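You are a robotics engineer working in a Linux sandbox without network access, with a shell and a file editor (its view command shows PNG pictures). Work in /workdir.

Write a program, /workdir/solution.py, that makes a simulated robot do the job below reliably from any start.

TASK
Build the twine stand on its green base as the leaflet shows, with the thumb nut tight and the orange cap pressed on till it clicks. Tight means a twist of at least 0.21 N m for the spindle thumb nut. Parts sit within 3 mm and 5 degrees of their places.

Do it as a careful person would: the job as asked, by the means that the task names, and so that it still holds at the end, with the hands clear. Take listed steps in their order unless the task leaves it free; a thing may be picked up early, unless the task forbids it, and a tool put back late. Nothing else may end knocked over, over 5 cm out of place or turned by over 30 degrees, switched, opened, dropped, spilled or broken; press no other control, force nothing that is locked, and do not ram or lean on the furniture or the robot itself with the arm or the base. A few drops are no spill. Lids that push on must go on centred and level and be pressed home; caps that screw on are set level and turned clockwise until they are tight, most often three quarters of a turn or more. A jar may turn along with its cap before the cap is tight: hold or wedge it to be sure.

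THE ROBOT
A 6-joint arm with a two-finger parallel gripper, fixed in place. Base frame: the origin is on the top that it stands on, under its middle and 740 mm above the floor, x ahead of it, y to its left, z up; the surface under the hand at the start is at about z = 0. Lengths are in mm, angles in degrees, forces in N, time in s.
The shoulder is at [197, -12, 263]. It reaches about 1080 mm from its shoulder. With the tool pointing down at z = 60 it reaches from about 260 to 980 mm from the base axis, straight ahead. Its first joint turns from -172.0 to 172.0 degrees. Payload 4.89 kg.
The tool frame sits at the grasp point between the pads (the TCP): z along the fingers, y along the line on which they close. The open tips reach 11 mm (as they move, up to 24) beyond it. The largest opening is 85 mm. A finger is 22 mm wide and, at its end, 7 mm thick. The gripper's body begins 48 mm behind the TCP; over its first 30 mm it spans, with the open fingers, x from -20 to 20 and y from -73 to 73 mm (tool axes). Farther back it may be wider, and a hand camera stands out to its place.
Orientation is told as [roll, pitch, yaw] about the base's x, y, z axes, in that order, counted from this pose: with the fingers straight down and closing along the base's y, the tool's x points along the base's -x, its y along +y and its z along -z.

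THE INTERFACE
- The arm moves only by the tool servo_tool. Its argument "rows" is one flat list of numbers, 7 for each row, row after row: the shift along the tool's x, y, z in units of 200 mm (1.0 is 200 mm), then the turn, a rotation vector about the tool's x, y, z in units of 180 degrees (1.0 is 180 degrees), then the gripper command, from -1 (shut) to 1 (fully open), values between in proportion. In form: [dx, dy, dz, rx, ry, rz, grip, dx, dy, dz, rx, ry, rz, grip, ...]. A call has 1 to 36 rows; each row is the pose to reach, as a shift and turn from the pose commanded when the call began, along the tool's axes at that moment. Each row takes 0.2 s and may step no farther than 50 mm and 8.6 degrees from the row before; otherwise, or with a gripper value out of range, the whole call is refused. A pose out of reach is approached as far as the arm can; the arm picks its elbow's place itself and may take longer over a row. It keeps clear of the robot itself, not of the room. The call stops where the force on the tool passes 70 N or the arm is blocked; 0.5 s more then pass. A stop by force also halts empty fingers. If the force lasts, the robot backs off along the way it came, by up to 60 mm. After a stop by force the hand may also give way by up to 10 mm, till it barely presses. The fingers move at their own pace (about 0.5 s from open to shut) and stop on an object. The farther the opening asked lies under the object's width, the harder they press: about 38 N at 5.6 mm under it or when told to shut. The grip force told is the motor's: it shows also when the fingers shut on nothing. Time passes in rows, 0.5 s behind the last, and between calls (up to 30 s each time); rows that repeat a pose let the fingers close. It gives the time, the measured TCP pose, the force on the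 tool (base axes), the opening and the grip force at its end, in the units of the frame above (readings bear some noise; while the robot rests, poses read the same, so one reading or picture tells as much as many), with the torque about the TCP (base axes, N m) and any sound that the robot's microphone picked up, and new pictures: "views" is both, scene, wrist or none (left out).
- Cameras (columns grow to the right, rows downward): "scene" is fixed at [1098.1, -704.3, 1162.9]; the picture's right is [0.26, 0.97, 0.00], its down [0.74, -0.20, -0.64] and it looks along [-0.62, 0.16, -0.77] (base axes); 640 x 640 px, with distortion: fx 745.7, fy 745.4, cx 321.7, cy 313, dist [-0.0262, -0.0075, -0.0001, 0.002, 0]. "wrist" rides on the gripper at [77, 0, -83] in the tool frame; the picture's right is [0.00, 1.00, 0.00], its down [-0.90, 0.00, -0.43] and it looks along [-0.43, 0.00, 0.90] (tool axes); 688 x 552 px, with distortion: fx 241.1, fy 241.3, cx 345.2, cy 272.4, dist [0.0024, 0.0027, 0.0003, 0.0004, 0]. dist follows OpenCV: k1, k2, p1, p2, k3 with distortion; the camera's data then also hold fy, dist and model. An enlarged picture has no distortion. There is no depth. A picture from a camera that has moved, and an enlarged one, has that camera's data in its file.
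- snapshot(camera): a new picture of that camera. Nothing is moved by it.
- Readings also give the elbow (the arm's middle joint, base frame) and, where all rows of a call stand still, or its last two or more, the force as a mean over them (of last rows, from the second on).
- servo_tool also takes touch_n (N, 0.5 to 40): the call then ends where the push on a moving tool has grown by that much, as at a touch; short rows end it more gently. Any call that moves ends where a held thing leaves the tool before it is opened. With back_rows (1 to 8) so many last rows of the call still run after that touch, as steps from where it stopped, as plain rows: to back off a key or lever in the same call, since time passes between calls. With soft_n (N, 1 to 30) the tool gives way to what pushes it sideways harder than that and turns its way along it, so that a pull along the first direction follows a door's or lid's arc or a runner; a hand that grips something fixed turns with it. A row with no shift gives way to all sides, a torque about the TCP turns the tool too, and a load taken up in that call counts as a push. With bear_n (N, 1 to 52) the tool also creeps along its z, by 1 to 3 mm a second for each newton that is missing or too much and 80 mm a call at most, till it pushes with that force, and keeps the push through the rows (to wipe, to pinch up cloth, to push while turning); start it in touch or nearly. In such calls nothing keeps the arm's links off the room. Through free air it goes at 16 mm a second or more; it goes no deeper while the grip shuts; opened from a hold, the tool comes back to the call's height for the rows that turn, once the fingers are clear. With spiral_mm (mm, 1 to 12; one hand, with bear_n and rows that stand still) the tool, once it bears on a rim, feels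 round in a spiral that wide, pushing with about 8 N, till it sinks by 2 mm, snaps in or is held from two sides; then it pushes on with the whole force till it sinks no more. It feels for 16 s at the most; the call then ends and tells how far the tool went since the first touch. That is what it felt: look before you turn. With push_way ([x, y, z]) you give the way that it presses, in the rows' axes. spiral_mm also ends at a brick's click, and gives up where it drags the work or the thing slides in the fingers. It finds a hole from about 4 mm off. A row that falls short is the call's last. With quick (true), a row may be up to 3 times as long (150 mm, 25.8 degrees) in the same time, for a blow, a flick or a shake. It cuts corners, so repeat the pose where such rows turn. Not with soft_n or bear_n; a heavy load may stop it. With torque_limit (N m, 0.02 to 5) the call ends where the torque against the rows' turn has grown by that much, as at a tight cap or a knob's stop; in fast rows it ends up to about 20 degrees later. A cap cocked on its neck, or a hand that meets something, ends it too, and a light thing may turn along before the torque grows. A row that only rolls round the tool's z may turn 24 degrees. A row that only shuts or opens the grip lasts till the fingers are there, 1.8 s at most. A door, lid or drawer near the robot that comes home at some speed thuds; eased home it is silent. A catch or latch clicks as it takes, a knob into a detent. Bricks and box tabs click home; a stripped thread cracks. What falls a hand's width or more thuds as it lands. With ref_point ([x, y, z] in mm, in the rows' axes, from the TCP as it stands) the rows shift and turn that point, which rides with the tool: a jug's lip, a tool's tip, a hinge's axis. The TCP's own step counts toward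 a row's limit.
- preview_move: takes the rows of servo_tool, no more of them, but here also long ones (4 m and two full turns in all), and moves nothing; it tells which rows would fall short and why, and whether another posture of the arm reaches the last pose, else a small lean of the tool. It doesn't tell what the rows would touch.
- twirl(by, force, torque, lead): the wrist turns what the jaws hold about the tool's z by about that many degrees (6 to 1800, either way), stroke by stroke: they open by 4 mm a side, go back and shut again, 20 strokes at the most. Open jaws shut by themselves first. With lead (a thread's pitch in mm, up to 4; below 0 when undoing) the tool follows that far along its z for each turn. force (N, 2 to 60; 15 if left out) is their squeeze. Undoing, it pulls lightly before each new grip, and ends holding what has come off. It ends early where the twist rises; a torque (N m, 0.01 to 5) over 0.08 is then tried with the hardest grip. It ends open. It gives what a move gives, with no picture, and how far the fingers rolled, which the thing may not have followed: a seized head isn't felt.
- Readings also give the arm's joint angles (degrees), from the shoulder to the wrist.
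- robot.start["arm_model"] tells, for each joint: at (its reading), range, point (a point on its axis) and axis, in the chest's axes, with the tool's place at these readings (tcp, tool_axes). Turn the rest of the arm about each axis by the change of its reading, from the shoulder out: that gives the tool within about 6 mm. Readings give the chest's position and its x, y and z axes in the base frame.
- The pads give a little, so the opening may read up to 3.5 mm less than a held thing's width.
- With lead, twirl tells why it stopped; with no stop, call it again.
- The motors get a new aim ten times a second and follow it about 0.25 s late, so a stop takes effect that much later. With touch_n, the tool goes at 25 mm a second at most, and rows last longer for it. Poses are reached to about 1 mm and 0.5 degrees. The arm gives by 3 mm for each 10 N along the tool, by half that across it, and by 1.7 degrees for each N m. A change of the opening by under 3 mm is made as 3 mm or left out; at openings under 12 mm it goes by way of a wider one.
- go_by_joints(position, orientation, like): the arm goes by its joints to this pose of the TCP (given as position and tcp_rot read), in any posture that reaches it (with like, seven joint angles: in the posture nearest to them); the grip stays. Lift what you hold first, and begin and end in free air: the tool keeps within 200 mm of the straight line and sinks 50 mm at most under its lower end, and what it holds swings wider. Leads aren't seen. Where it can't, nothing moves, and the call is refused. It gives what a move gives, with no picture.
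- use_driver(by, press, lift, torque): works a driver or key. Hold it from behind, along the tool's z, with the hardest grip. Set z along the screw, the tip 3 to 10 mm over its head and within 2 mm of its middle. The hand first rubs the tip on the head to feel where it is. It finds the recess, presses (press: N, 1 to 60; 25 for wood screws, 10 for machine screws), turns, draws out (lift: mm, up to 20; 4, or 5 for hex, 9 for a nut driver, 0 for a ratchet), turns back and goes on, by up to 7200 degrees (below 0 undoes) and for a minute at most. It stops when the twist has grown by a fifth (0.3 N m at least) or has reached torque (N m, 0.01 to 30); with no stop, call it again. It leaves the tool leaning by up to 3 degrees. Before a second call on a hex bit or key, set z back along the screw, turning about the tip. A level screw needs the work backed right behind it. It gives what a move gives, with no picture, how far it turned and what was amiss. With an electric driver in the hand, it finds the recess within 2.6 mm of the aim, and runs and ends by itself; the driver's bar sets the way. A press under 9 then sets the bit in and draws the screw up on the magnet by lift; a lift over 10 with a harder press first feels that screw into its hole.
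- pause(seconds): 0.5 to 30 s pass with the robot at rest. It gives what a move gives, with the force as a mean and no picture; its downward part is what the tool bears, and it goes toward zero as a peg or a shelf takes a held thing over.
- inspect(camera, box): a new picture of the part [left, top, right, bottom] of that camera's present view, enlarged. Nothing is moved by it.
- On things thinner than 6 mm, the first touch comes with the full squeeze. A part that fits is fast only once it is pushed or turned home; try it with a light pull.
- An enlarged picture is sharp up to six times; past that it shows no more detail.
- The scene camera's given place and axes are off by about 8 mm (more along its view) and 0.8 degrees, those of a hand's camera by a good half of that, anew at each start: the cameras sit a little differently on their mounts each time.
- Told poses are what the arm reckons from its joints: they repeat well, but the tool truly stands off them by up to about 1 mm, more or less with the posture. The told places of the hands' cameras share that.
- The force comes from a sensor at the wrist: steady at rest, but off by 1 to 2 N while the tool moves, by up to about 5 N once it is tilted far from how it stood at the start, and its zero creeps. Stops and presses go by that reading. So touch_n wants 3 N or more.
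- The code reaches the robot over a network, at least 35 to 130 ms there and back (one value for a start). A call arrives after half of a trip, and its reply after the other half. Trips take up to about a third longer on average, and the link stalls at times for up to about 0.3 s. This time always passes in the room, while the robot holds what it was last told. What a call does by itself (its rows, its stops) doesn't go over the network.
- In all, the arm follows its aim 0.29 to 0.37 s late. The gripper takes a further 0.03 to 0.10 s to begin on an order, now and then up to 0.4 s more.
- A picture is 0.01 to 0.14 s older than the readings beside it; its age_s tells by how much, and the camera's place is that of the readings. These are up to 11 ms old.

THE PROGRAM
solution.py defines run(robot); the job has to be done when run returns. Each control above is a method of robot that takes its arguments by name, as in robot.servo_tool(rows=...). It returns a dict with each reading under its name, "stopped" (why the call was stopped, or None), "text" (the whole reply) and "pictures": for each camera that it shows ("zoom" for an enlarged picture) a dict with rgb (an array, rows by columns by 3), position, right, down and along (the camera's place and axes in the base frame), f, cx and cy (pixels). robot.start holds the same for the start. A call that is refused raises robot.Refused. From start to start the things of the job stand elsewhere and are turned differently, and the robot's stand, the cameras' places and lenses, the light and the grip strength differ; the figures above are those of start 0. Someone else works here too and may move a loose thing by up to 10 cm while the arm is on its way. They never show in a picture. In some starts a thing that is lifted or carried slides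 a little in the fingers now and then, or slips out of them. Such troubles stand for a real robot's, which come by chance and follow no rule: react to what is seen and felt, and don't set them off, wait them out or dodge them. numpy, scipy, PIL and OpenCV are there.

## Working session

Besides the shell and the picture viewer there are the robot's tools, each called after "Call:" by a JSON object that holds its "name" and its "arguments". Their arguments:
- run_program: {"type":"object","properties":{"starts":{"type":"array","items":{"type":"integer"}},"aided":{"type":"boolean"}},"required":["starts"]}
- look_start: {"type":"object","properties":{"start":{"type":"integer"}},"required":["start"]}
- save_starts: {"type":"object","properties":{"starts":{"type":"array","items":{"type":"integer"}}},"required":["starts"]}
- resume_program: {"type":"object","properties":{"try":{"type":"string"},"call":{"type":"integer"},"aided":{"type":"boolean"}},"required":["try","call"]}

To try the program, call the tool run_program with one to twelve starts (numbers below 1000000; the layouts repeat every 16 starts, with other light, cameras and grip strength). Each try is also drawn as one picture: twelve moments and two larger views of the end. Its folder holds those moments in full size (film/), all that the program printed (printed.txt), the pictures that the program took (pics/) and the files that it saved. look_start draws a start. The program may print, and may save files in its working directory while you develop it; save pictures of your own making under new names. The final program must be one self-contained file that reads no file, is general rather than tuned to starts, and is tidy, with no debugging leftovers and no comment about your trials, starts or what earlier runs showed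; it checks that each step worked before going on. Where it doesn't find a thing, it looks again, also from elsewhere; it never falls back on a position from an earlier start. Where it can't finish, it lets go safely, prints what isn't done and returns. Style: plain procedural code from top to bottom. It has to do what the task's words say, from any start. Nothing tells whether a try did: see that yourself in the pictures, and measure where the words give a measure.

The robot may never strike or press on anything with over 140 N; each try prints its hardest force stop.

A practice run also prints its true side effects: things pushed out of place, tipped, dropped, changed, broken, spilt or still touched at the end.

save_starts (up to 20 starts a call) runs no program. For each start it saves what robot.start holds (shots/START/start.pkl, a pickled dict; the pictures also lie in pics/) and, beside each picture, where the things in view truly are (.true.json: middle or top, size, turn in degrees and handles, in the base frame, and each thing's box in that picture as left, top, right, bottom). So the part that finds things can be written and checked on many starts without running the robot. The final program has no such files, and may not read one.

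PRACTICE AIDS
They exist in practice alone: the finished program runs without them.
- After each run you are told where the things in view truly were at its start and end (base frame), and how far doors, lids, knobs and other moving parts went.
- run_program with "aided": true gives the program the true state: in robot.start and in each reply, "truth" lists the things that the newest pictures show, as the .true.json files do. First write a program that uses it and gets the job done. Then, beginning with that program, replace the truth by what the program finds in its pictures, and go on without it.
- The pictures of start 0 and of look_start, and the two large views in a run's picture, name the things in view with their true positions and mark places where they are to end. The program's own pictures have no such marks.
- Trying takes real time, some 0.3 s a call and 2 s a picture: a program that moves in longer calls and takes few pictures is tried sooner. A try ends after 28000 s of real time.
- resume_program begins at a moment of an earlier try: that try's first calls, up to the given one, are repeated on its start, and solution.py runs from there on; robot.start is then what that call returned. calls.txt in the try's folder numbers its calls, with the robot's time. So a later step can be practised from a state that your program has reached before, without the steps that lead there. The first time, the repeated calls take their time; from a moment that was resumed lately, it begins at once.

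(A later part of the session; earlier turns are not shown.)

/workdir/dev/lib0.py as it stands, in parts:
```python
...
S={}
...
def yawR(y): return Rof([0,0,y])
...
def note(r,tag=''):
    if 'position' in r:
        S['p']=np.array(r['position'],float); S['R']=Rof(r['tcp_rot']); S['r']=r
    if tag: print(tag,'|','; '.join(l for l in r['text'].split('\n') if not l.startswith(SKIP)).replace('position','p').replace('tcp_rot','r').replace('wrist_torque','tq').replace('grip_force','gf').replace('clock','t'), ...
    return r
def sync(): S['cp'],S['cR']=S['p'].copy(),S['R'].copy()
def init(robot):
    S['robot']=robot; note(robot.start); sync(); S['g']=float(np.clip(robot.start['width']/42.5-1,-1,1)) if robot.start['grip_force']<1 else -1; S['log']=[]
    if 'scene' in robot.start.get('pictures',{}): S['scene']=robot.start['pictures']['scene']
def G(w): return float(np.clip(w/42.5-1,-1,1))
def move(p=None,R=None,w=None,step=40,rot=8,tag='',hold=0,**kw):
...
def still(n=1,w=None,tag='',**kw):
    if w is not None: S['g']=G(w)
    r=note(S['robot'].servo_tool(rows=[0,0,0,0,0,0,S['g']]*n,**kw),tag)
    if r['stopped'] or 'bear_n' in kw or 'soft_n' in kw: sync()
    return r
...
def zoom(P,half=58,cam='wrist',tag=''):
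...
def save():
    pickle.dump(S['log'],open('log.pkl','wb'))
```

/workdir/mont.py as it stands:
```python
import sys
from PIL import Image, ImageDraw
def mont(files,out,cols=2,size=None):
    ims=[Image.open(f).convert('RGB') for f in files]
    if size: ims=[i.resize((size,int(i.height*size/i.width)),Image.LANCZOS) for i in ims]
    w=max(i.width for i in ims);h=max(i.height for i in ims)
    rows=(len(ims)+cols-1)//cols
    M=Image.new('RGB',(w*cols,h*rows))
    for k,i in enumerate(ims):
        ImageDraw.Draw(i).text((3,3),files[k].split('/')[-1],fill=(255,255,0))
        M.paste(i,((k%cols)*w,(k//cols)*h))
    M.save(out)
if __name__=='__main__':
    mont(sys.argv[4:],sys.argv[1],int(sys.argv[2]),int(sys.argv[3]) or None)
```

```bash
cd /workdir; cut -c1-150 runs/005_start3/printed.txt; ls runs/005_start3/pics/*zoom.png | wc -l; F=(runs/005_start3/pics/*zoom.png); python3 mont.py /tmp/m.png 4 480 ${F[@]:0:4} ${F[@]:6:2} ${F[@]:12:5}; python3 mont.py /tmp/m2.png 4 480 ${F[@]:17:7}
```

```text
m | t: 3.7; p: [700.5, -190.1, 299.6]; r: [0.0, 0.0, 0.0]; force: [-0.8, -0.8, 0.4]; tq: [0.08, -0.12, -0.02]; width: 85.2; gf: 0.2 | 
m | t: 5.2; p: [700.1, -189.8, 240.1]; r: [0.0, 0.0, 0.0]; force: [-0.4, 0.3, 0.8]; mean force: [-0.06, 0.14, 0.49]; tq: [-0.05, -0.07, 0.02]; width: 
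m | t: 7.0; p: [700.3, -190.1, 165.3]; r: [0.0, 0.0, 0.0]; force: [-0.2, 0.5, 0.4]; mean force: [0.16, 0.15, 0.22]; tq: [-0.08, -0.04, 0.0]; width: 85
m | t: 10.7; p: [700.2, -189.7, 239.7]; r: [-0.2, -0.1, 90.1]; force: [-0.6, -0.1, -0.4]; mean force: [-0.54, 0.04, -0.31]; tq: [0.01, -0.1, -0.01]; w
m | t: 12.4; p: [700.2, -189.7, 165.6]; r: [-0.2, -0.1, 90.1]; force: [-0.1, 0.6, 0.1]; mean force: [0.19, 0.31, -0.03]; tq: [-0.12, -0.02, 0.01]; wid
m | t: 18.4; p: [699.8, -190.1, 240.3]; r: [0.1, -0.2, -90.0]; force: [0.0, 0.1, -0.4]; mean force: [-0.04, 0.19, -0.32]; tq: [-0.04, -0.01, -0.01]; w
m | t: 20.1; p: [699.7, -190.1, 165.2]; r: [0.1, -0.2, -90.0]; force: [0.3, 0.7, 0.8]; mean force: [0.37, 0.41, 0.34]; tq: [-0.12, 0.04, 0.02]; width:
m | t: 23.8; p: [699.9, -189.7, 164.7]; r: [-0.1, 0.0, 0.1]; force: [-0.7, 0.9, 0.3]; mean force: [-0.62, 0.76, 0.33]; tq: [-0.14, -0.11, 0.03]; width
m | t: 25.1; p: [679.9, -189.8, 164.9]; r: [-0.1, 0.0, 0.0]; force: [-0.6, 0.0, 0.6]; mean force: [-0.81, 0.03, 0.4]; tq: [0.0, -0.08, 0.0]; width: 85
m | t: 27.2; p: [685.9, -293.4, 165.0]; r: [-0.1, 0.0, 0.0]; force: [-0.8, 0.5, -0.3]; mean force: [-0.58, 0.13, -0.21]; tq: [-0.09, -0.1, 0.01]; widt
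m | t: 28.8; p: [763.0, -293.2, 164.8]; r: [-0.1, 0.0, 0.1]; force: [-0.8, 0.1, 0.3]; mean force: [-0.12, 0.34, 0.35]; tq: [-0.03, -0.13, 0.01]; width
over | t: 31.4; p: [916.5, -301.3, 200.3]; r: [-0.3, -0.2, 0.1]; force: [-1.6, 0.8, 0.3]; tq: [-0.12, -0.24, 0.02]; width: 40.4; gf: 0.0; out of reach
centring cone | t: 33.0; p: [917.0, -301.9, 120.0]; r: [-0.1, 0.0, 0.1]; force: [-0.7, 0.1, 0.9]; mean force: [0.44, 0.0, 0.22]; tq: [-0.02, -0.09, 0.
over | t: 35.9; p: [775.8, -337.4, 199.7]; r: [-0.1, -0.2, 0.1]; force: [0.2, 0.8, 1.1]; tq: [-0.12, 0.04, 0.02]; width: 40.4; gf: 0.1 | 
drag weight | t: 37.4; p: [776.0, -337.5, 119.9]; r: [-0.2, 0.0, 0.1]; force: [-1.5, 0.5, 0.4]; mean force: [-0.84, 0.28, -0.05]; tq: [-0.08, -0.23, 0
w | t: 42.9; p: [792.8, 0.7, 199.3]; r: [-0.1, 0.1, 39.7]; force: [0.0, -0.2, 1.1]; mean force: [-0.12, -0.3, 0.98]; tq: [0.01, -0.01, 0.01]; width: 8
w | t: 45.1; p: [792.8, 0.7, 199.3]; r: [-0.1, 0.1, 39.7]; force: [-0.1, 0.0, 1.1]; mean force: [-0.15, -0.19, 1.05]; tq: [-0.01, -0.02, 0.01]; width:
w | t: 47.0; p: [792.8, 0.7, 199.3]; r: [-0.1, 0.1, 39.7]; force: [-0.1, -0.2, 1.1]; mean force: [-0.12, -0.19, 1.07]; tq: [0.02, -0.03, 0.0]; width: 
touch 0 | t: 58.6; p: [793.9, 100.6, 24.0]; r: [-0.1, -0.1, 0.1]; force: [0.4, 0.8, 1.7]; tq: [-0.14, 0.02, 0.01]; width: 0.0; gf: 21.5; stopped in ro
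after | t: 60.0; p: [793.8, 100.6, 24.0]; r: [-0.1, -0.2, 0.1]; force: [0.1, 0.7, 0.8]; mean force: [0.22, 0.71, 1.02]; tq: [-0.12, 0.0, 0.0]; width: 
up10 | t: 60.9; p: [793.7, 100.7, 33.9]; r: [-0.1, -0.2, 0.1]; force: [0.2, 0.2, 0.2]; tq: [-0.04, 0.02, -0.01]; width: 0.0; gf: 21.9 | 
touch 20 | t: 65.9; p: [799.7, 99.5, 24.3]; r: [-0.1, -0.2, 0.1]; force: [-0.4, 0.2, 0.9]; tq: [-0.03, -0.1, -0.01]; width: 20.0; gf: 0.2; stopped in 
after | t: 67.2; p: [799.7, 99.5, 24.3]; r: [-0.1, -0.2, 0.1]; force: [-0.5, 0.2, 0.4]; mean force: [-0.55, 0.29, 0.56]; tq: [-0.03, -0.1, 0.0]; width
up10 | t: 68.2; p: [799.5, 99.4, 33.8]; r: [-0.1, -0.2, 0.1]; force: [-0.1, 0.3, 0.3]; tq: [-0.04, -0.01, 0.01]; width: 20.0; gf: 0.0 | 
touch 40 | t: 73.2; p: [800.3, 100.1, 22.7]; r: [0.1, 0.1, 0.1]; force: [-0.5, 0.3, 1.3]; tq: [-0.08, -0.08, 0.0]; width: 40.0; gf: 0.1; stopped in ro
after | t: 74.6; p: [800.3, 100.1, 22.8]; r: [0.2, 0.1, 0.1]; force: [-0.3, 0.5, 0.7]; mean force: [-0.29, 0.46, 0.91]; tq: [-0.1, -0.05, 0.0]; width:
up10 | t: 75.5; p: [800.0, 100.2, 32.6]; r: [0.2, 0.2, 0.1]; force: [-0.3, 0.9, -0.3]; tq: [-0.14, -0.07, 0.0]; width: 40.0; gf: 0.1 | 
touch 60 | t: 80.9; p: [800.3, 100.3, 19.2]; r: [0.1, 0.1, -0.5]; force: [-0.4, 0.4, 1.3]; tq: [-0.09, -0.04, 0.0]; width: 60.0; gf: 0.1; stopped in r
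after | t: 82.4; p: [800.3, 100.3, 19.2]; r: [0.2, 0.1, -0.4]; force: [-0.4, 0.3, 1.1]; mean force: [-0.3, 0.27, 1.02]; tq: [-0.08, -0.05, 0.01]; widt
up10 | t: 83.4; p: [800.0, 100.6, 28.3]; r: [0.2, 0.2, -0.4]; force: [-0.1, 0.2, 0.3]; tq: [-0.03, -0.02, 0.0]; width: 60.0; gf: 0.0 | 
touch 85 | t: 89.2; p: [799.7, 100.0, 10.9]; r: [0.0, -0.2, 0.1]; force: [-0.5, -0.5, 2.8]; tq: [0.06, -0.03, 0.02]; width: 85.2; gf: 0.0; stopped in 
after | t: 90.6; p: [799.6, 100.1, 11.0]; r: [-0.1, -0.2, 0.1]; force: [-0.5, -0.5, 2.6]; mean force: [-0.43, -0.55, 2.44]; tq: [0.04, -0.06, 0.02]; w
up10 | t: 91.5; p: [799.4, 100.2, 20.9]; r: [-0.1, -0.2, 0.1]; force: [-0.2, -0.2, 0.0]; tq: [0.04, -0.05, 0.0]; width: 84.8; gf: 0.0 | 
24
```

View /tmp/m.png

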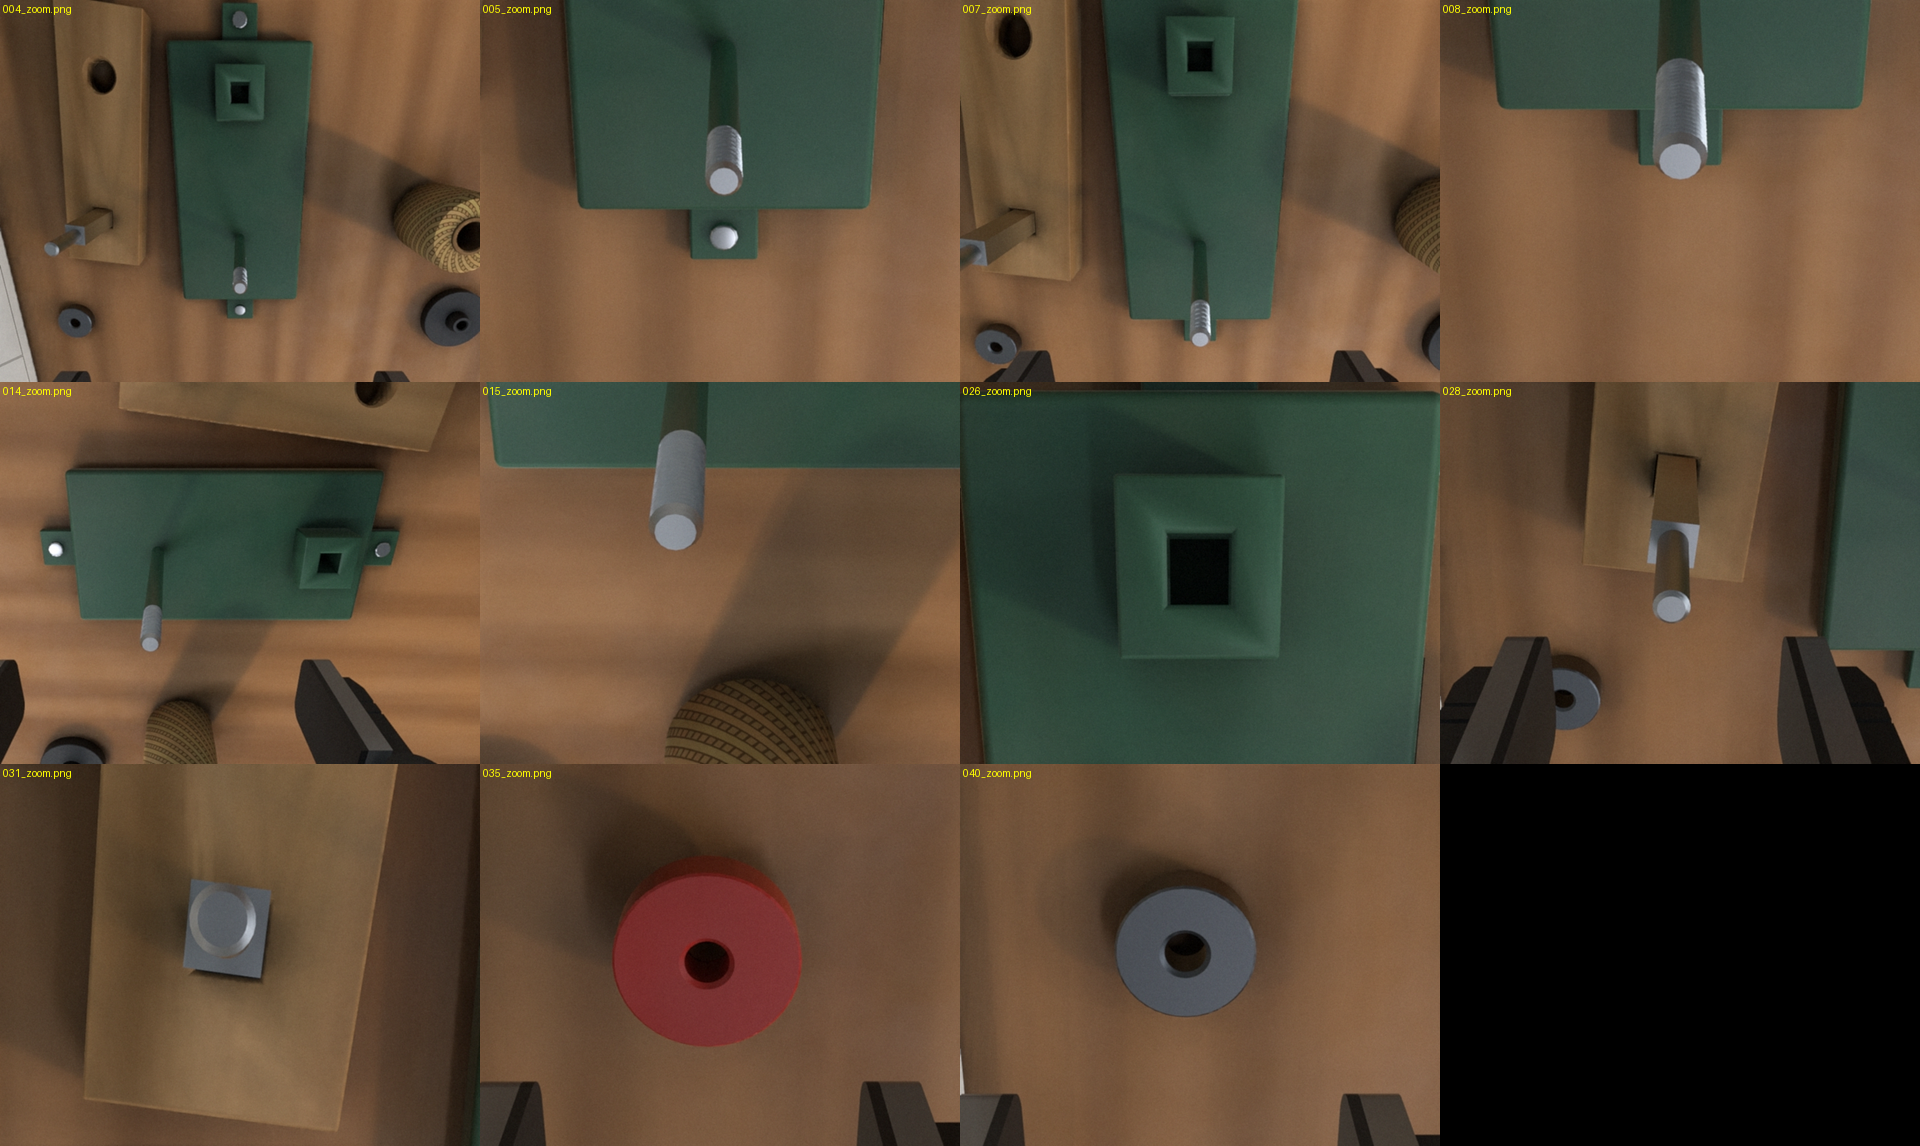

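View /tmp/m2.png

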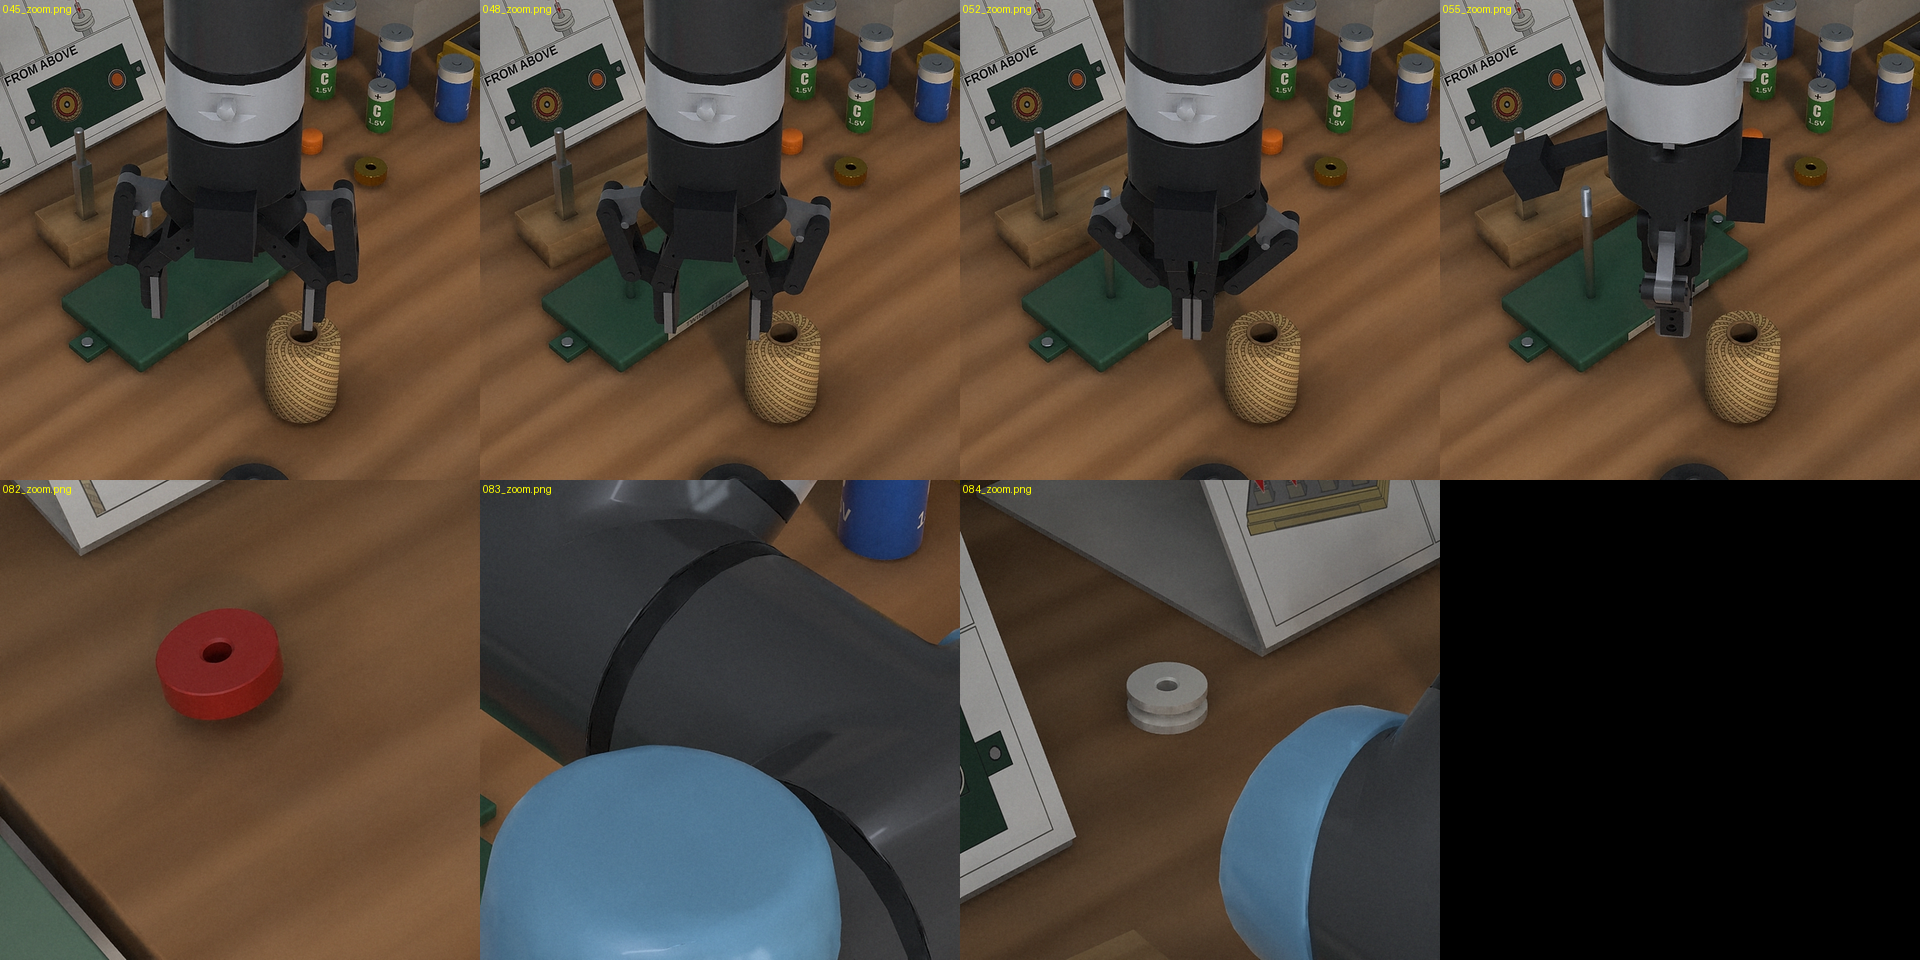

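```bash
cd /workdir; cat > dev/an1.py <<'EOF'
import pickle,numpy as np,cv2
from scipy.optimize import least_squares
from scipy.spatial.transform import Rotation as Rot
np.set_printoptions(precision=3,suppress=True,linewidth=160)
L=pickle.load(open('runs/005_start3/log.pkl','rb'))
def proj(c,P):
    d=np.asarray(P,float)-c['position']; z=d@c['along']
    return np.stack([c['cx']+c['f']*(d@c['right'])/z,c['cy']+c['f']*(d@c['down'])/z],-1)
for l in L[:16]:
    c=l['pic']
    if c['rgb'].shape[1]!=688: continue
    print(l['tag'],c['rgb'].shape,c['f'],c['cx'],c['cy'],'mount',l['R'].T@(c['position']-l['p']),l['R'].T@c['along'],l['R'].T@c['right'],c['position'],c['along'])
ims=[]
for l in L:
    if l['tag']=='tip':
        c=l['pic']; ims.append(c['rgb'][130:400,240:460])
cv2.imwrite('/tmp/a.png',np.hstack(ims)[...,::-1])
EOF
python3 dev/an1.py
```

```text
base (548, 688, 3) 549.5 344.5 450.8 mount [ 76.8  -0.3 -82.7] [-0.43   0.001  0.903] [ 0.     1.    -0.001] [ 623.3 -190.1  322.8] [ 0.43   0.001 -0.903]
tip (548, 688, 3) 1421.4 351.1 355.8 mount [ 76.8  -0.3 -82.7] [-0.43   0.001  0.903] [ 0.     1.    -0.001] [ 623.3 -190.1  322.8] [ 0.43   0.001 -0.903]
base (548, 688, 3) 549.3 344.6 421.3 mount [ 77.1   0.2 -83.2] [-0.43   0.001  0.903] [ 0.     1.    -0.001] [ 623.2 -189.9  248.5] [ 0.43   0.001 -0.903]
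tip (548, 688, 3) 1421.4 345.1 61.3 mount [ 77.1   0.2 -83.2] [-0.43   0.001  0.903] [ 0.     1.    -0.001] [ 623.2 -189.9  248.5] [ 0.43   0.001 -0.903]
base (548, 688, 3) 549.1 265.3 369.1 mount [ 77.054   0.245 -83.036] [-0.431 -0.     0.902] [-0.001  1.     0.   ] [ 699.8 -266.9  322.6] [ 0.003  0.433 -0.901]
tip (548, 688, 3) 1421.4 345.1 355.8 mount [ 77.054   0.345 -83.036] [-0.431 -0.     0.902] [-0.001  1.     0.   ] [ 699.7 -266.9  322.6] [ 0.003  0.433 -0.901]
base (548, 688, 3) 549.1 240.5 316.8 mount [ 77.255   0.247 -82.636] [-0.432 -0.     0.902] [-0.001  1.    -0.   ] [ 699.8 -267.1  248.1] [ 0.003  0.433 -0.901]
tip (548, 688, 3) 1421.4 345.1 61.3 mount [ 77.255   0.247 -82.636] [-0.432 -0.     0.902] [-0.001  1.    -0.   ] [ 699.8 -267.1  248.1] [ 0.003  0.433 -0.901]
base (548, 688, 3) 551.4 424.3 370.6 mount [ 76.911  -0.255 -82.87 ] [-0.429 -0.     0.903] [0.001 1.    0.001] [ 699.4 -112.9  322.9] [ 0.001 -0.432 -0.902]
tip (548, 688, 3) 1421.4 345.1 361.6 mount [ 76.911  -0.255 -82.87 ] [-0.429 -0.     0.903] [0.001 1.    0.001] [ 699.4 -112.9  322.9] [ 0.001 -0.432 -0.902]
base (548, 688, 3) 549.0 448.8 316.9 mount [ 76.811   0.145 -82.868] [-0.429 -0.     0.903] [0.001 1.    0.001] [ 699.7 -113.   247.8] [ 0.001 -0.432 -0.902]
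tip (548, 688, 3) 1421.4 345.1 61.3 mount [ 76.811   0.145 -82.868] [-0.429 -0.     0.903] [0.001 1.    0.001] [ 699.7 -113.   247.8] [ 0.001 -0.432 -0.902]
socket (548, 688, 3) 1423.9 345.1 975.0 mount [ 76.9     0.155 -82.9  ] [-0.43   0.001  0.903] [ 0.     1.    -0.001] [ 603.  -189.5  247.8] [ 0.43  -0.001 -0.903]
post (548, 688, 3) 1033.2 344.9 267.1 mount [ 77.1    -0.145 -83.1  ] [-0.43   0.     0.903] [0.001 1.    0.   ] [ 608.8 -293.4  248.1] [ 0.43  -0.001 -0.903]
post (548, 688, 3) 1423.9 345.1 951.4 mount [ 77.     0.09 -83.  ] [-0.43   0.001  0.903] [-0.     1.    -0.001] [ 686.  -293.1  247.8] [ 0.43  -0.    -0.903]
centring cone (548, 688, 3) 1421.4 345.1 320.3 mount [ 76.9    0.19 -82.9 ] [-0.43   0.     0.903] [-0.  1. -0.] [ 840.1 -301.7  202.9] [ 0.43  -0.001 -0.903]
```

View /tmp/a.png

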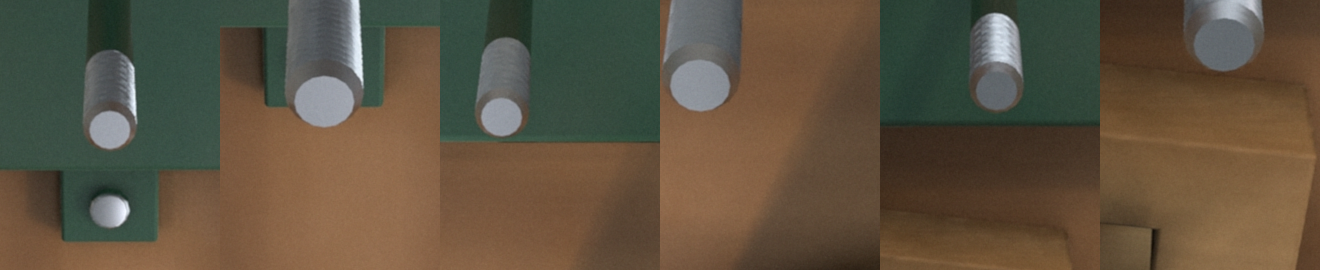

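```bash
cd /workdir; cat > dev/an1.py <<'EOF'
import pickle,numpy as np,cv2
from scipy.optimize import least_squares
from scipy.spatial.transform import Rotation as Rot
np.set_printoptions(precision=3,suppress=True,linewidth=160)
L=pickle.load(open('runs/005_start3/log.pkl','rb'))
def cam(c,k):
    A=np.array([c['right'],c['down'],c['along']]).T
    A2=A@Rot.from_rotvec(k[3:],degrees=True).as_matrix()
    return dict(c,position=c['position']+A@k[:3],right=A2[:,0],down=A2[:,1],along=A2[:,2])
def proj(c,P):
    d=np.asarray(P,float)-c['position']; z=d@c['along']
    return np.stack([c['cx']+c['f']*(d@c['right'])/z,c['cy']+c['f']*(d@c['down'])/z],-1)
tips=[l['pic'] for l in L if l['tag']=='tip']
uv=np.array([(110,130),(104,101),(61,117),(40,85),(116,90),(124,45)])+[240,130]
def res(x):
    return np.r_[np.concatenate([proj(cam(c,x[3:]),x[:3])-u for c,u in zip(tips,uv)]),x[3:6]/2.5,x[6:]/.3]
s=least_squares(res,np.r_[700,-190,130,np.zeros(6)]);print(s.x,s.fun)
K=s.x[3:]
def rect(c,ctr,z,half,res):
    g=np.arange(-half,half,res)
    X,Y=np.meshgrid(g,g)
    uv=proj(c,np.stack([ctr[0]+X,ctr[1]-Y,z+0*X],-1)).astype('f4')
    return cv2.remap(c['rgb'],uv[...,0],uv[...,1],cv2.INTER_CUBIC)
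if __name__=='__main__':
    B=[cam(l['pic'],K) for l in L if l['tag']=='base']
    out=[]
    for z in (14,34):
        out.append(np.mean([rect(c,(650,-190),z,130,.3) for c in B[::2]],0).astype('u1'))
    cv2.imwrite('/tmp/a.png',np.hstack(out)[200:660,:,::-1])
EOF
python3 dev/an1.py
```

```text
[ 704.298 -187.363  122.455    2.071    1.108    0.621   -0.111    0.182    0.048] [-0.843 -0.295 -0.491 -0.571 -0.507 -0.486  0.562  1.386  1.566  0.858 -0.197 -0.844  0.829  0.443  0.248 -0.37   0.607  0.161]
```

View /tmp/a.png

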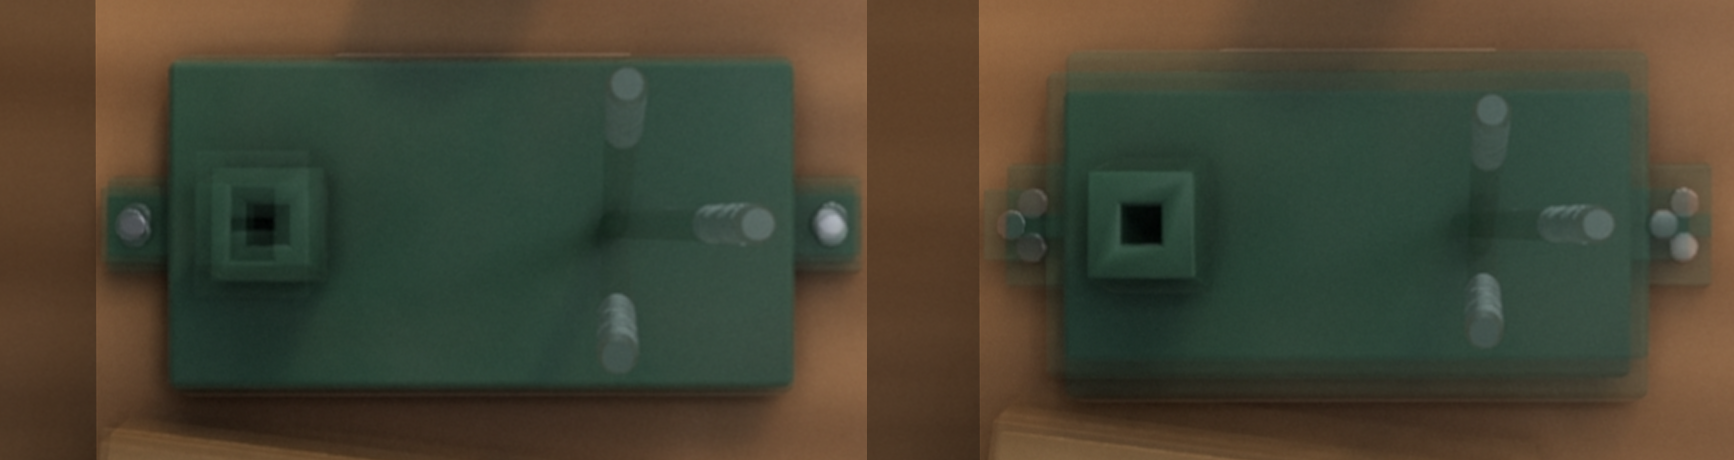

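```bash
cd /workdir; cat >> dev/lib0.py <<'EOF'
def tip(w): return float(np.interp(w,[0,20,40,60,85],[24.2,24.3,22.8,19.3,11]))
def tr(r,name):
    for t in r.get('truth') or []:
        if name in t['name']: return t
def show(name):
    pic=zoom(S['p'],half=53,cam='scene',tag='s'+name); t=[t for t in S['log'][-1]['truth'] if name in t['name']]
    print('   truth',t and (t[0]['name'],t[0]['centre'],t[0]['yaw'],t[0]['tilt']))
def pick(c,dia,tipz,yaw=0,tag=''):
    z=tipz+tip(dia)
    move([c[0],c[1],215],yawR(yaw),w=dia+16)
    move([c[0],c[1],z+20],hold=1)
    move([c[0],c[1],z],touch_n=6,step=5,tag='down')
    still(1,w=0,tag='grip')
    move([c[0],c[1],215],hold=1,tag='lift')
    zoom(S['p']+[0,0,-12],half=100,tag='hand'+tag)
    return z
EOF
cat > dev/e3.py <<'EOF'
def run(robot):
    init(robot)
    T={t['name']:t['centre'] for t in robot.start['truth']}
    sp=np.array([704.3,-187.4]); so=np.array([602.2,-187.3])
    move([700,-190,300],yawR(0),tag='m')
    z=pick(T['spool carrier'],56,1.5,tag='carrier')
    move([*sp,215],yawR(0)); move([*sp,122.5+z+4],hold=2,tag='over'); show('carrier')
    move([*sp,122.5+z-20],touch_n=4,step=2,tag='in')
    move([*sp,79],touch_n=5,step=5,tag='in'); show('carrier')
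    still(3,w=70,tag='open'); show('carrier')
    move([*sp,215])
    z=pick(T['twine spool'],54,46,tag='spool')
    move([*sp,215],yawR(0)); move([*sp,122.5+z+4],hold=2,tag='over'); show('spool')
    move([*sp,z+18],touch_n=5,step=4,tag='in'); show('spool')
    still(3,w=70,tag='open'); 
    move([*sp,215]); show('spool')
    move([900,-300,150])
    c=T['centring cone']; z=12+tip(38)
    move([c[0],c[1],100],w=54); move([c[0],c[1],z],touch_n=6,step=5,tag='down'); still(1,w=0,tag='grip'); move([c[0],c[1],100]); move([850,-250,215],hold=1)
    zoom(S['p']+[0,0,-12],half=100,tag='handcone')
    move([*sp,215],yawR(0)); move([*sp,122.5+z+4],hold=2,tag='over'); show('cone')
    move([*sp,z+70],touch_n=4,step=2,tag='in'); show('cone')
    still(3,w=54,tag='open'); 
    move([*sp,165]); show('cone'); move([*sp,215])
    z=pick(T['spindle thumb nut'],30,5,tag='nut')
    move([*sp,215],yawR(0)); move([*sp,122.5+z+4],hold=2,tag='over'); show('nut')
    move([*sp,z+100],touch_n=4,step=1,tag='in'); show('nut')
    save()
EOF
cat dev/lib0.py dev/e3.py > solution.py
```

```text
(no output)
```

Call:
{"name": "run_program", "arguments": {"starts": [3], "aided": true}}

```text
start 3: the program ran to its end; ended at 87 s after 57 calls; force stops 0; side effects: tw nut is still touched; picture: runs/006_start3/film.png
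truly, at the start (base frame, mm): spool carrier middle [781.0, 10.0, 11.0], turned 67.0 degrees; twine spool middle [688.0, -34.0, 37.0], turned 146.0 degrees; centring cone middle [924.0, -302.0, 12.0], turned -25.0 degrees; square guide post middle [686.0, -293.0, 61.0], turned 173.0 degrees; guide pulley middle [413.0, -430.0, 7.0], turned -86.0 degrees; drag weight middle [783.0, -338.0, 6.0], turned 127.0 degrees; spindle thumb nut middle [451.0, -174.0, 8.0], turned 16.0 degrees; post cap middle [455.0, -245.0, 9.0], turned 142.0 degrees; large round battery middle [316.0, -338.0, 31.0], turned -180.0 degrees; medium round battery middle [382.0, -298.0, 25.0], turned -130.0 degrees; large round battery middle [316.0, -263.0, 31.0], turned 155.0 degrees; battery leaflet middle [144.0, -527.0, 133.0], turned -180.0 degrees; medium round battery middle [382.0, -223.0, 25.0], turned -155.0 degrees; battery case lid middle [144.0, -343.0, 43.0], turned -180.0 degrees; large round battery middle [316.0, -188.0, 31.0], turned 130.0 degrees; twine stand leaflet middle [714.0, -484.0, 133.0], turned 179.0 degrees
truly, at the end (base frame, mm): spool carrier middle [704.0, -188.0, 25.0], turned 67.0 degrees; twine spool middle [704.0, -188.0, 61.0], turned 146.0 degrees; centring cone middle [705.0, -188.0, 99.0], turned -25.0 degrees; square guide post middle [686.0, -293.0, 61.0], turned 173.0 degrees; guide pulley middle [413.0, -430.0, 7.0], turned -86.0 degrees; drag weight middle [783.0, -338.0, 6.0], turned 127.0 degrees; spindle thumb nut middle [704.0, -188.0, 125.0], turned 16.0 degrees; post cap middle [455.0, -245.0, 9.0], turned 142.0 degrees; drilled beech block middle [636.0, -287.0, 13.0], turned 173.0 degrees; twine stand leaflet middle [714.0, -484.0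, 133.0], turned 179.0 degrees; medium round battery middle [382.0, -223.0, 25.0], turned -155.0 degrees; medium round battery middle [382.0, -298.0, 25.0], turned -130.0 degrees; large round battery middle [316.0, -188.0, 31.0], turned 130.0 degrees; large round battery middle [316.0, -263.0, 31.0], turned 155.0 degrees; large round battery middle [316.0, -338.0, 31.0], turned -180.0 degrees
: 0.0 | 
   truth ('spool carrier', [704.0, -188.0, 25.0], 67.0, 0)
down | t: 53.4; p: [923.9, -302.1, 34.8]; r: [0.1, 0.1, 0.0]; force: [-0.2, 0.7, 0.3]; tq: [-0.12, -0.05, 0.02]; width: 54.0; gf: 0.0 | 
grip | t: 55.2; p: [924.0, -302.1, 34.9]; r: [0.0, 0.1, 0.0]; force: [0.0, 0.6, 0.4]; mean force: [-0.12, 0.61, 0.37]; tq: [-0.1, -0.03, 0.01]; width: 37.6; gf: 27.9 | 
over | t: 61.3; p: [704.4, -187.6, 161.3]; r: [0.0, 0.0, 0.0]; force: [0.1, 0.2, 0.9]; mean force: [0.41, 0.2, 0.47]; tq: [-0.04, 0.0, 0.0]; width: 37.6; gf: 28.0 | 
   truth ('centring cone', [705.0, -188.0, 138.0], -25.0, 1)
in | t: 66.5; p: [704.6, -187.9, 121.8]; r: [0.0, 0.1, 0.0]; force: [0.7, 0.5, 0.4]; tq: [-0.08, 0.1, 0.01]; width: 37.6; gf: 27.7; stopped in row 22: the force on the tool changed by as much as was asked; the commanded pose now lies on the row's line, as far along as the tool got | stopped in row 22: the force on the tool changed by as much as was asked; the commanded pose now lies on the row's line, as far along as the tool got
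   truth ('centring cone', [705.0, -188.0, 99.0], -25.0, 1)
open | t: 68.1; p: [704.6, -187.9, 121.7]; r: [0.0, 0.1, 0.0]; force: [0.6, 0.2, 0.1]; mean force: [0.72, 0.26, 0.12]; tq: [-0.04, 0.07, 0.01]; width: 53.6; gf: 0.0 | 
   truth ('centring cone', [705.0, -188.0, 99.0], -25.0, 0)
down | t: 76.1; p: [451.0, -173.4, 28.3]; r: [0.0, 0.1, 0.0]; force: [0.1, -0.5, 0.6]; tq: [0.07, 0.01, 0.0]; width: 45.6; gf: 0.1 | 
grip | t: 77.9; p: [451.0, -173.3, 28.3]; r: [0.0, 0.1, 0.0]; force: [0.1, -0.3, 0.3]; mean force: [-0.03, -0.18, 0.44]; tq: [0.05, 0.01, 0.0]; width: 29.1; gf: 28.4 | 
lift | t: 79.8; p: [450.6, -173.2, 214.9]; r: [0.1, 0.1, 0.0]; force: [-0.5, 1.2, -0.4]; tq: [-0.18, -0.06, 0.0]; width: 29.1; gf: 27.5 | 
over | t: 83.6; p: [704.4, -186.6, 155.2]; r: [0.1, 0.1, 0.0]; force: [0.0, 0.2, 0.7]; mean force: [0.27, -0.01, 0.24]; tq: [-0.03, -0.01, 0.01]; width: 29.1; gf: 27.8 | 
   truth ('spindle thumb nut', [704.0, -187.0, 135.0], 16.0, 1)
in | t: 86.6; p: [704.3, -187.5, 146.1]; r: [0.0, 0.0, 0.0]; force: [0.5, -0.3, 0.2]; tq: [-0.09, 0.05, 0.02]; width: 29.1; gf: 28.1; stopped in row 12: the force on the tool changed by as much as was asked; the commanded pose now lies on the row's line, as far along as the tool got | stopped in row 12: the force on the tool changed by as much as was asked; the commanded pose now lies on the row's line, as far along as the tool got
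   truth ('spindle thumb nut', [704.0, -188.0, 125.0], 16.0, 0)
```

```bash
cd /workdir; cut -c1-190 runs/006_start3/printed.txt | head -24; F=(runs/006_start3/pics/*zoom.png); python3 mont.py /tmp/m.png 5 384 ${F[@]}; tail -3 runs/006_start3/calls.txt
```

```text
m | t: 3.6; p: [700.2, -189.7, 300.1]; r: [0.0, 0.0, 0.0]; force: [-0.8, -0.2, 0.6]; tq: [0.02, -0.12, -0.01]; width: 85.2; gf: 0.2 | 
down | t: 9.1; p: [780.7, 10.2, 21.4]; r: [0.0, 0.0, 0.0]; force: [-0.6, 0.2, 1.0]; tq: [-0.05, -0.09, 0.01]; width: 72.0; gf: 0.1 | 
grip | t: 10.9; p: [780.7, 10.2, 21.5]; r: [0.0, 0.0, 0.0]; force: [-0.1, 0.1, 1.3]; mean force: [-0.2, 0.26, 1.34]; tq: [-0.02, -0.03, 0.0]; width: 56.0; gf: 27.5 | 
lift | t: 12.8; p: [781.1, 9.6, 215.4]; r: [0.0, 0.0, 0.0]; force: [0.0, 0.9, -1.2]; tq: [-0.14, 0.0, 0.02]; width: 56.0; gf: 27.2 | 
over | t: 16.4; p: [704.6, -187.9, 147.6]; r: [0.0, 0.0, 0.0]; force: [-0.4, 0.0, 0.4]; mean force: [0.0, -0.17, 0.0]; tq: [-0.02, -0.07, 0.0]; width: 56.0; gf: 27.8 | 
   truth ('spool carrier', [704.0, -188.0, 137.0], 67.0, 0)
in | t: 19.7; p: [704.0, -187.5, 124.3]; r: [0.0, 0.0, 0.0]; force: [-0.7, -0.5, 0.4]; tq: [0.07, -0.09, 0.01]; width: 56.0; gf: 27.6 | 
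in | t: 22.2; p: [703.9, -187.4, 79.3]; r: [0.0, 0.0, 0.0]; force: [-0.6, 0.2, -0.1]; tq: [-0.04, -0.08, 0.02]; width: 56.0; gf: 27.0 | 
   truth ('spool carrier', [704.0, -187.0, 68.0], 67.0, 0)
open | t: 23.9; p: [704.0, -187.5, 79.3]; r: [0.0, 0.0, 0.0]; force: [-0.6, 0.2, 0.3]; mean force: [-0.66, 0.13, 0.26]; tq: [-0.04, -0.09, 0.02]; width: 70.0; gf: 0.1 | 
   truth ('spool carrier', [704.0, -187.0, 25.0], 67.0, 0)
down | t: 30.3; p: [687.9, -34.4, 66.3]; r: [0.0, 0.0, 0.0]; force: [-0.4, 0.7, 0.9]; tq: [-0.11, -0.05, 0.02]; width: 70.0; gf: 0.0 | 
grip | t: 32.3; p: [687.8, -34.4, 66.5]; r: [0.0, 0.0, 0.0]; force: [-0.6, 0.3, 0.4]; mean force: [-0.62, 0.47, 0.85]; tq: [-0.08, -0.1, 0.0]; width: 53.2; gf: 27.4 | 
lift | t: 34.1; p: [688.0, -34.2, 214.9]; r: [0.0, 0.0, 0.0]; force: [-0.3, 0.6, -1.0]; tq: [-0.09, -0.05, -0.01]; width: 53.2; gf: 28.0 | 
over | t: 37.0; p: [704.2, -188.0, 193.0]; r: [0.0, 0.0, 0.0]; force: [0.1, 0.7, -0.4]; mean force: [-0.11, 0.64, -0.4]; tq: [-0.11, 0.0, 0.02]; width: 53.2; gf: 27.7 | 
   truth ('spool carrier', [704.0, -187.0, 25.0], 67.0, 0)
in | t: 43.5; p: [704.0, -187.6, 90.7]; r: [0.0, 0.0, 0.0]; force: [-0.1, -0.4, 1.0]; tq: [0.06, 0.01, 0.03]; width: 53.2; gf: 28.2; stopped in row 28: the force on the tool changed by as mu
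   truth ('spool carrier', [704.0, -188.0, 25.0], 67.0, 0)
open | t: 45.2; p: [704.0, -187.6, 90.7]; r: [0.0, 0.0, 0.0]; force: [0.0, -0.6, 0.3]; mean force: [0.13, -0.47, 0.37]; tq: [0.08, 0.0, 0.03]; width: 70.0; gf: 0.0 | 
   truth ('spool carrier', [704.0, -188.0, 25.0], 67.0, 0)
down | t: 53.4; p: [923.9, -302.1, 34.8]; r: [0.1, 0.1, 0.0]; force: [-0.2, 0.7, 0.3]; tq: [-0.12, -0.05, 0.02]; width: 54.0; gf: 0.0 | 
grip | t: 55.2; p: [924.0, -302.1, 34.9]; r: [0.0, 0.1, 0.0]; force: [0.0, 0.6, 0.4]; mean force: [-0.12, 0.61, 0.37]; tq: [-0.1, -0.03, 0.01]; width: 37.6; gf: 27.9 | 
over | t: 61.3; p: [704.4, -187.6, 161.3]; r: [0.0, 0.0, 0.0]; force: [0.1, 0.2, 0.9]; mean force: [0.41, 0.2, 0.47]; tq: [-0.04, 0.0, 0.0]; width: 37.6; gf: 28.0 | 
   truth ('centring cone', [705.0, -188.0, 138.0], -25.0, 1)
55 83.7 s inspect
56 86.6 s servo_tool
57 86.7 s inspect
```

View /tmp/m.png

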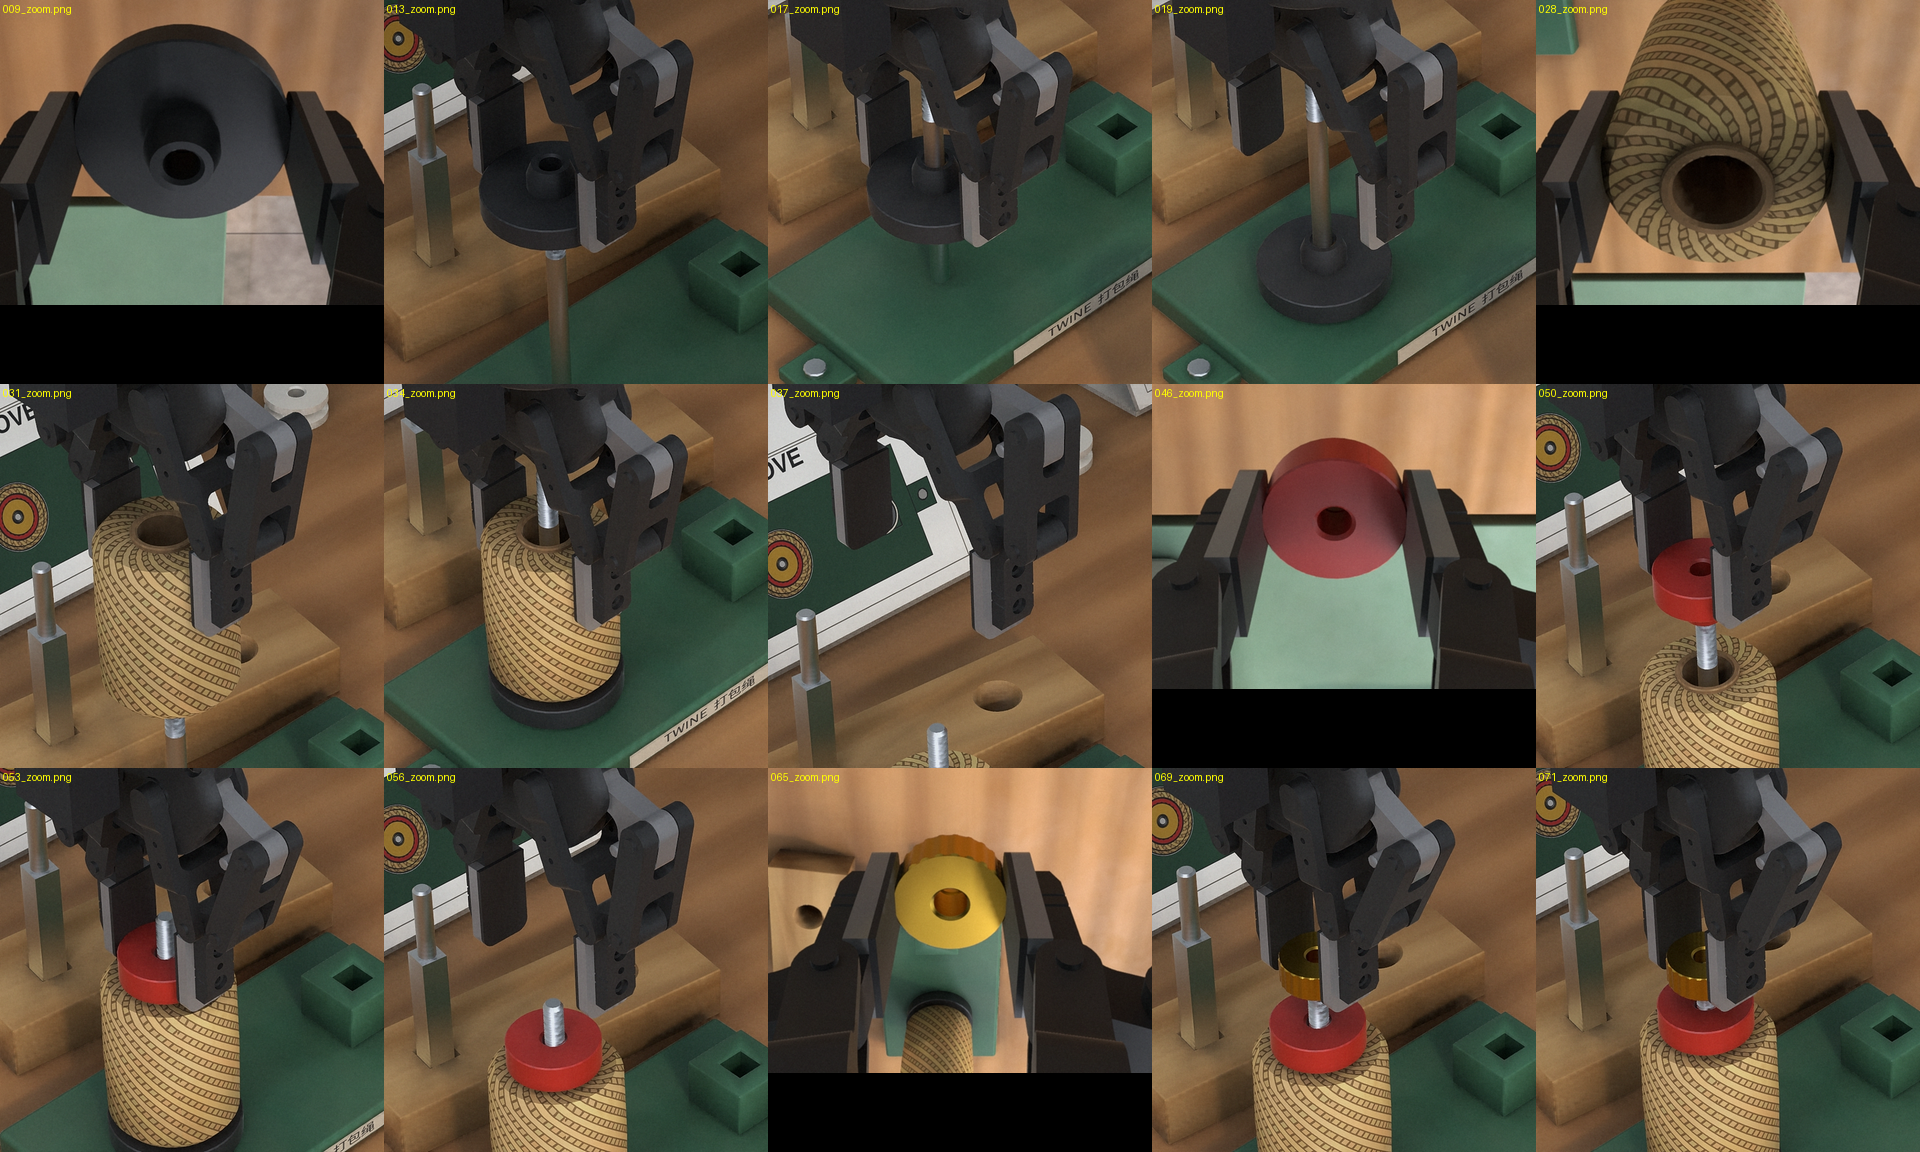

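```bash
cd /workdir; sed -i "s/,'|',r.get('stopped') or '')/,'|','STOP' if r.get('stopped') else '')/" dev/lib0.py; cat > dev/e4.py <<'EOF'
def run(robot):
    init(robot)
    print(robot.start.keys())
    note(robot.pause(seconds=.5),'p'); sync(); S['g']=-1
    print('turn',S['r']["joints allow a turn about the tool's z of"])
    for i in range(6):
        r=note(robot.twirl(by=720,force=15,lead=1.25,torque=0.3),'twirl'); sync()
        print({k:v for k,v in r.items() if k not in ('text','truth','pictures')})
        show('nut')
        if r['stopped']: break
    save()
EOF
cat > dev/fix.py <<'EOF'
import re
s=open('dev/lib0.py').read()
s=s.replace("S['robot']=robot; note(robot.start); sync(); S['g']=float(np.clip(robot.start['width']/42.5-1,-1,1)) if robot.start['grip_force']<1 else -1; S['log']=[]",
"S['robot']=robot; st=robot.start if 'position' in robot.start else robot.pause(seconds=.5); note(st); sync(); S['g']=float(np.clip(st['width']/42.5-1,-1,1)) if st['grip_force']<1 else -1; S['log']=[]")
s=s.replace("if 'scene' in robot.start.get('pictures',{})","if 'scene' in (robot.start.get('pictures') or {})")
open('dev/lib0.py','w').write(s)
EOF
python3 dev/fix.py; cat dev/lib0.py dev/e4.py > solution.py
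```

```text
(no output)
```

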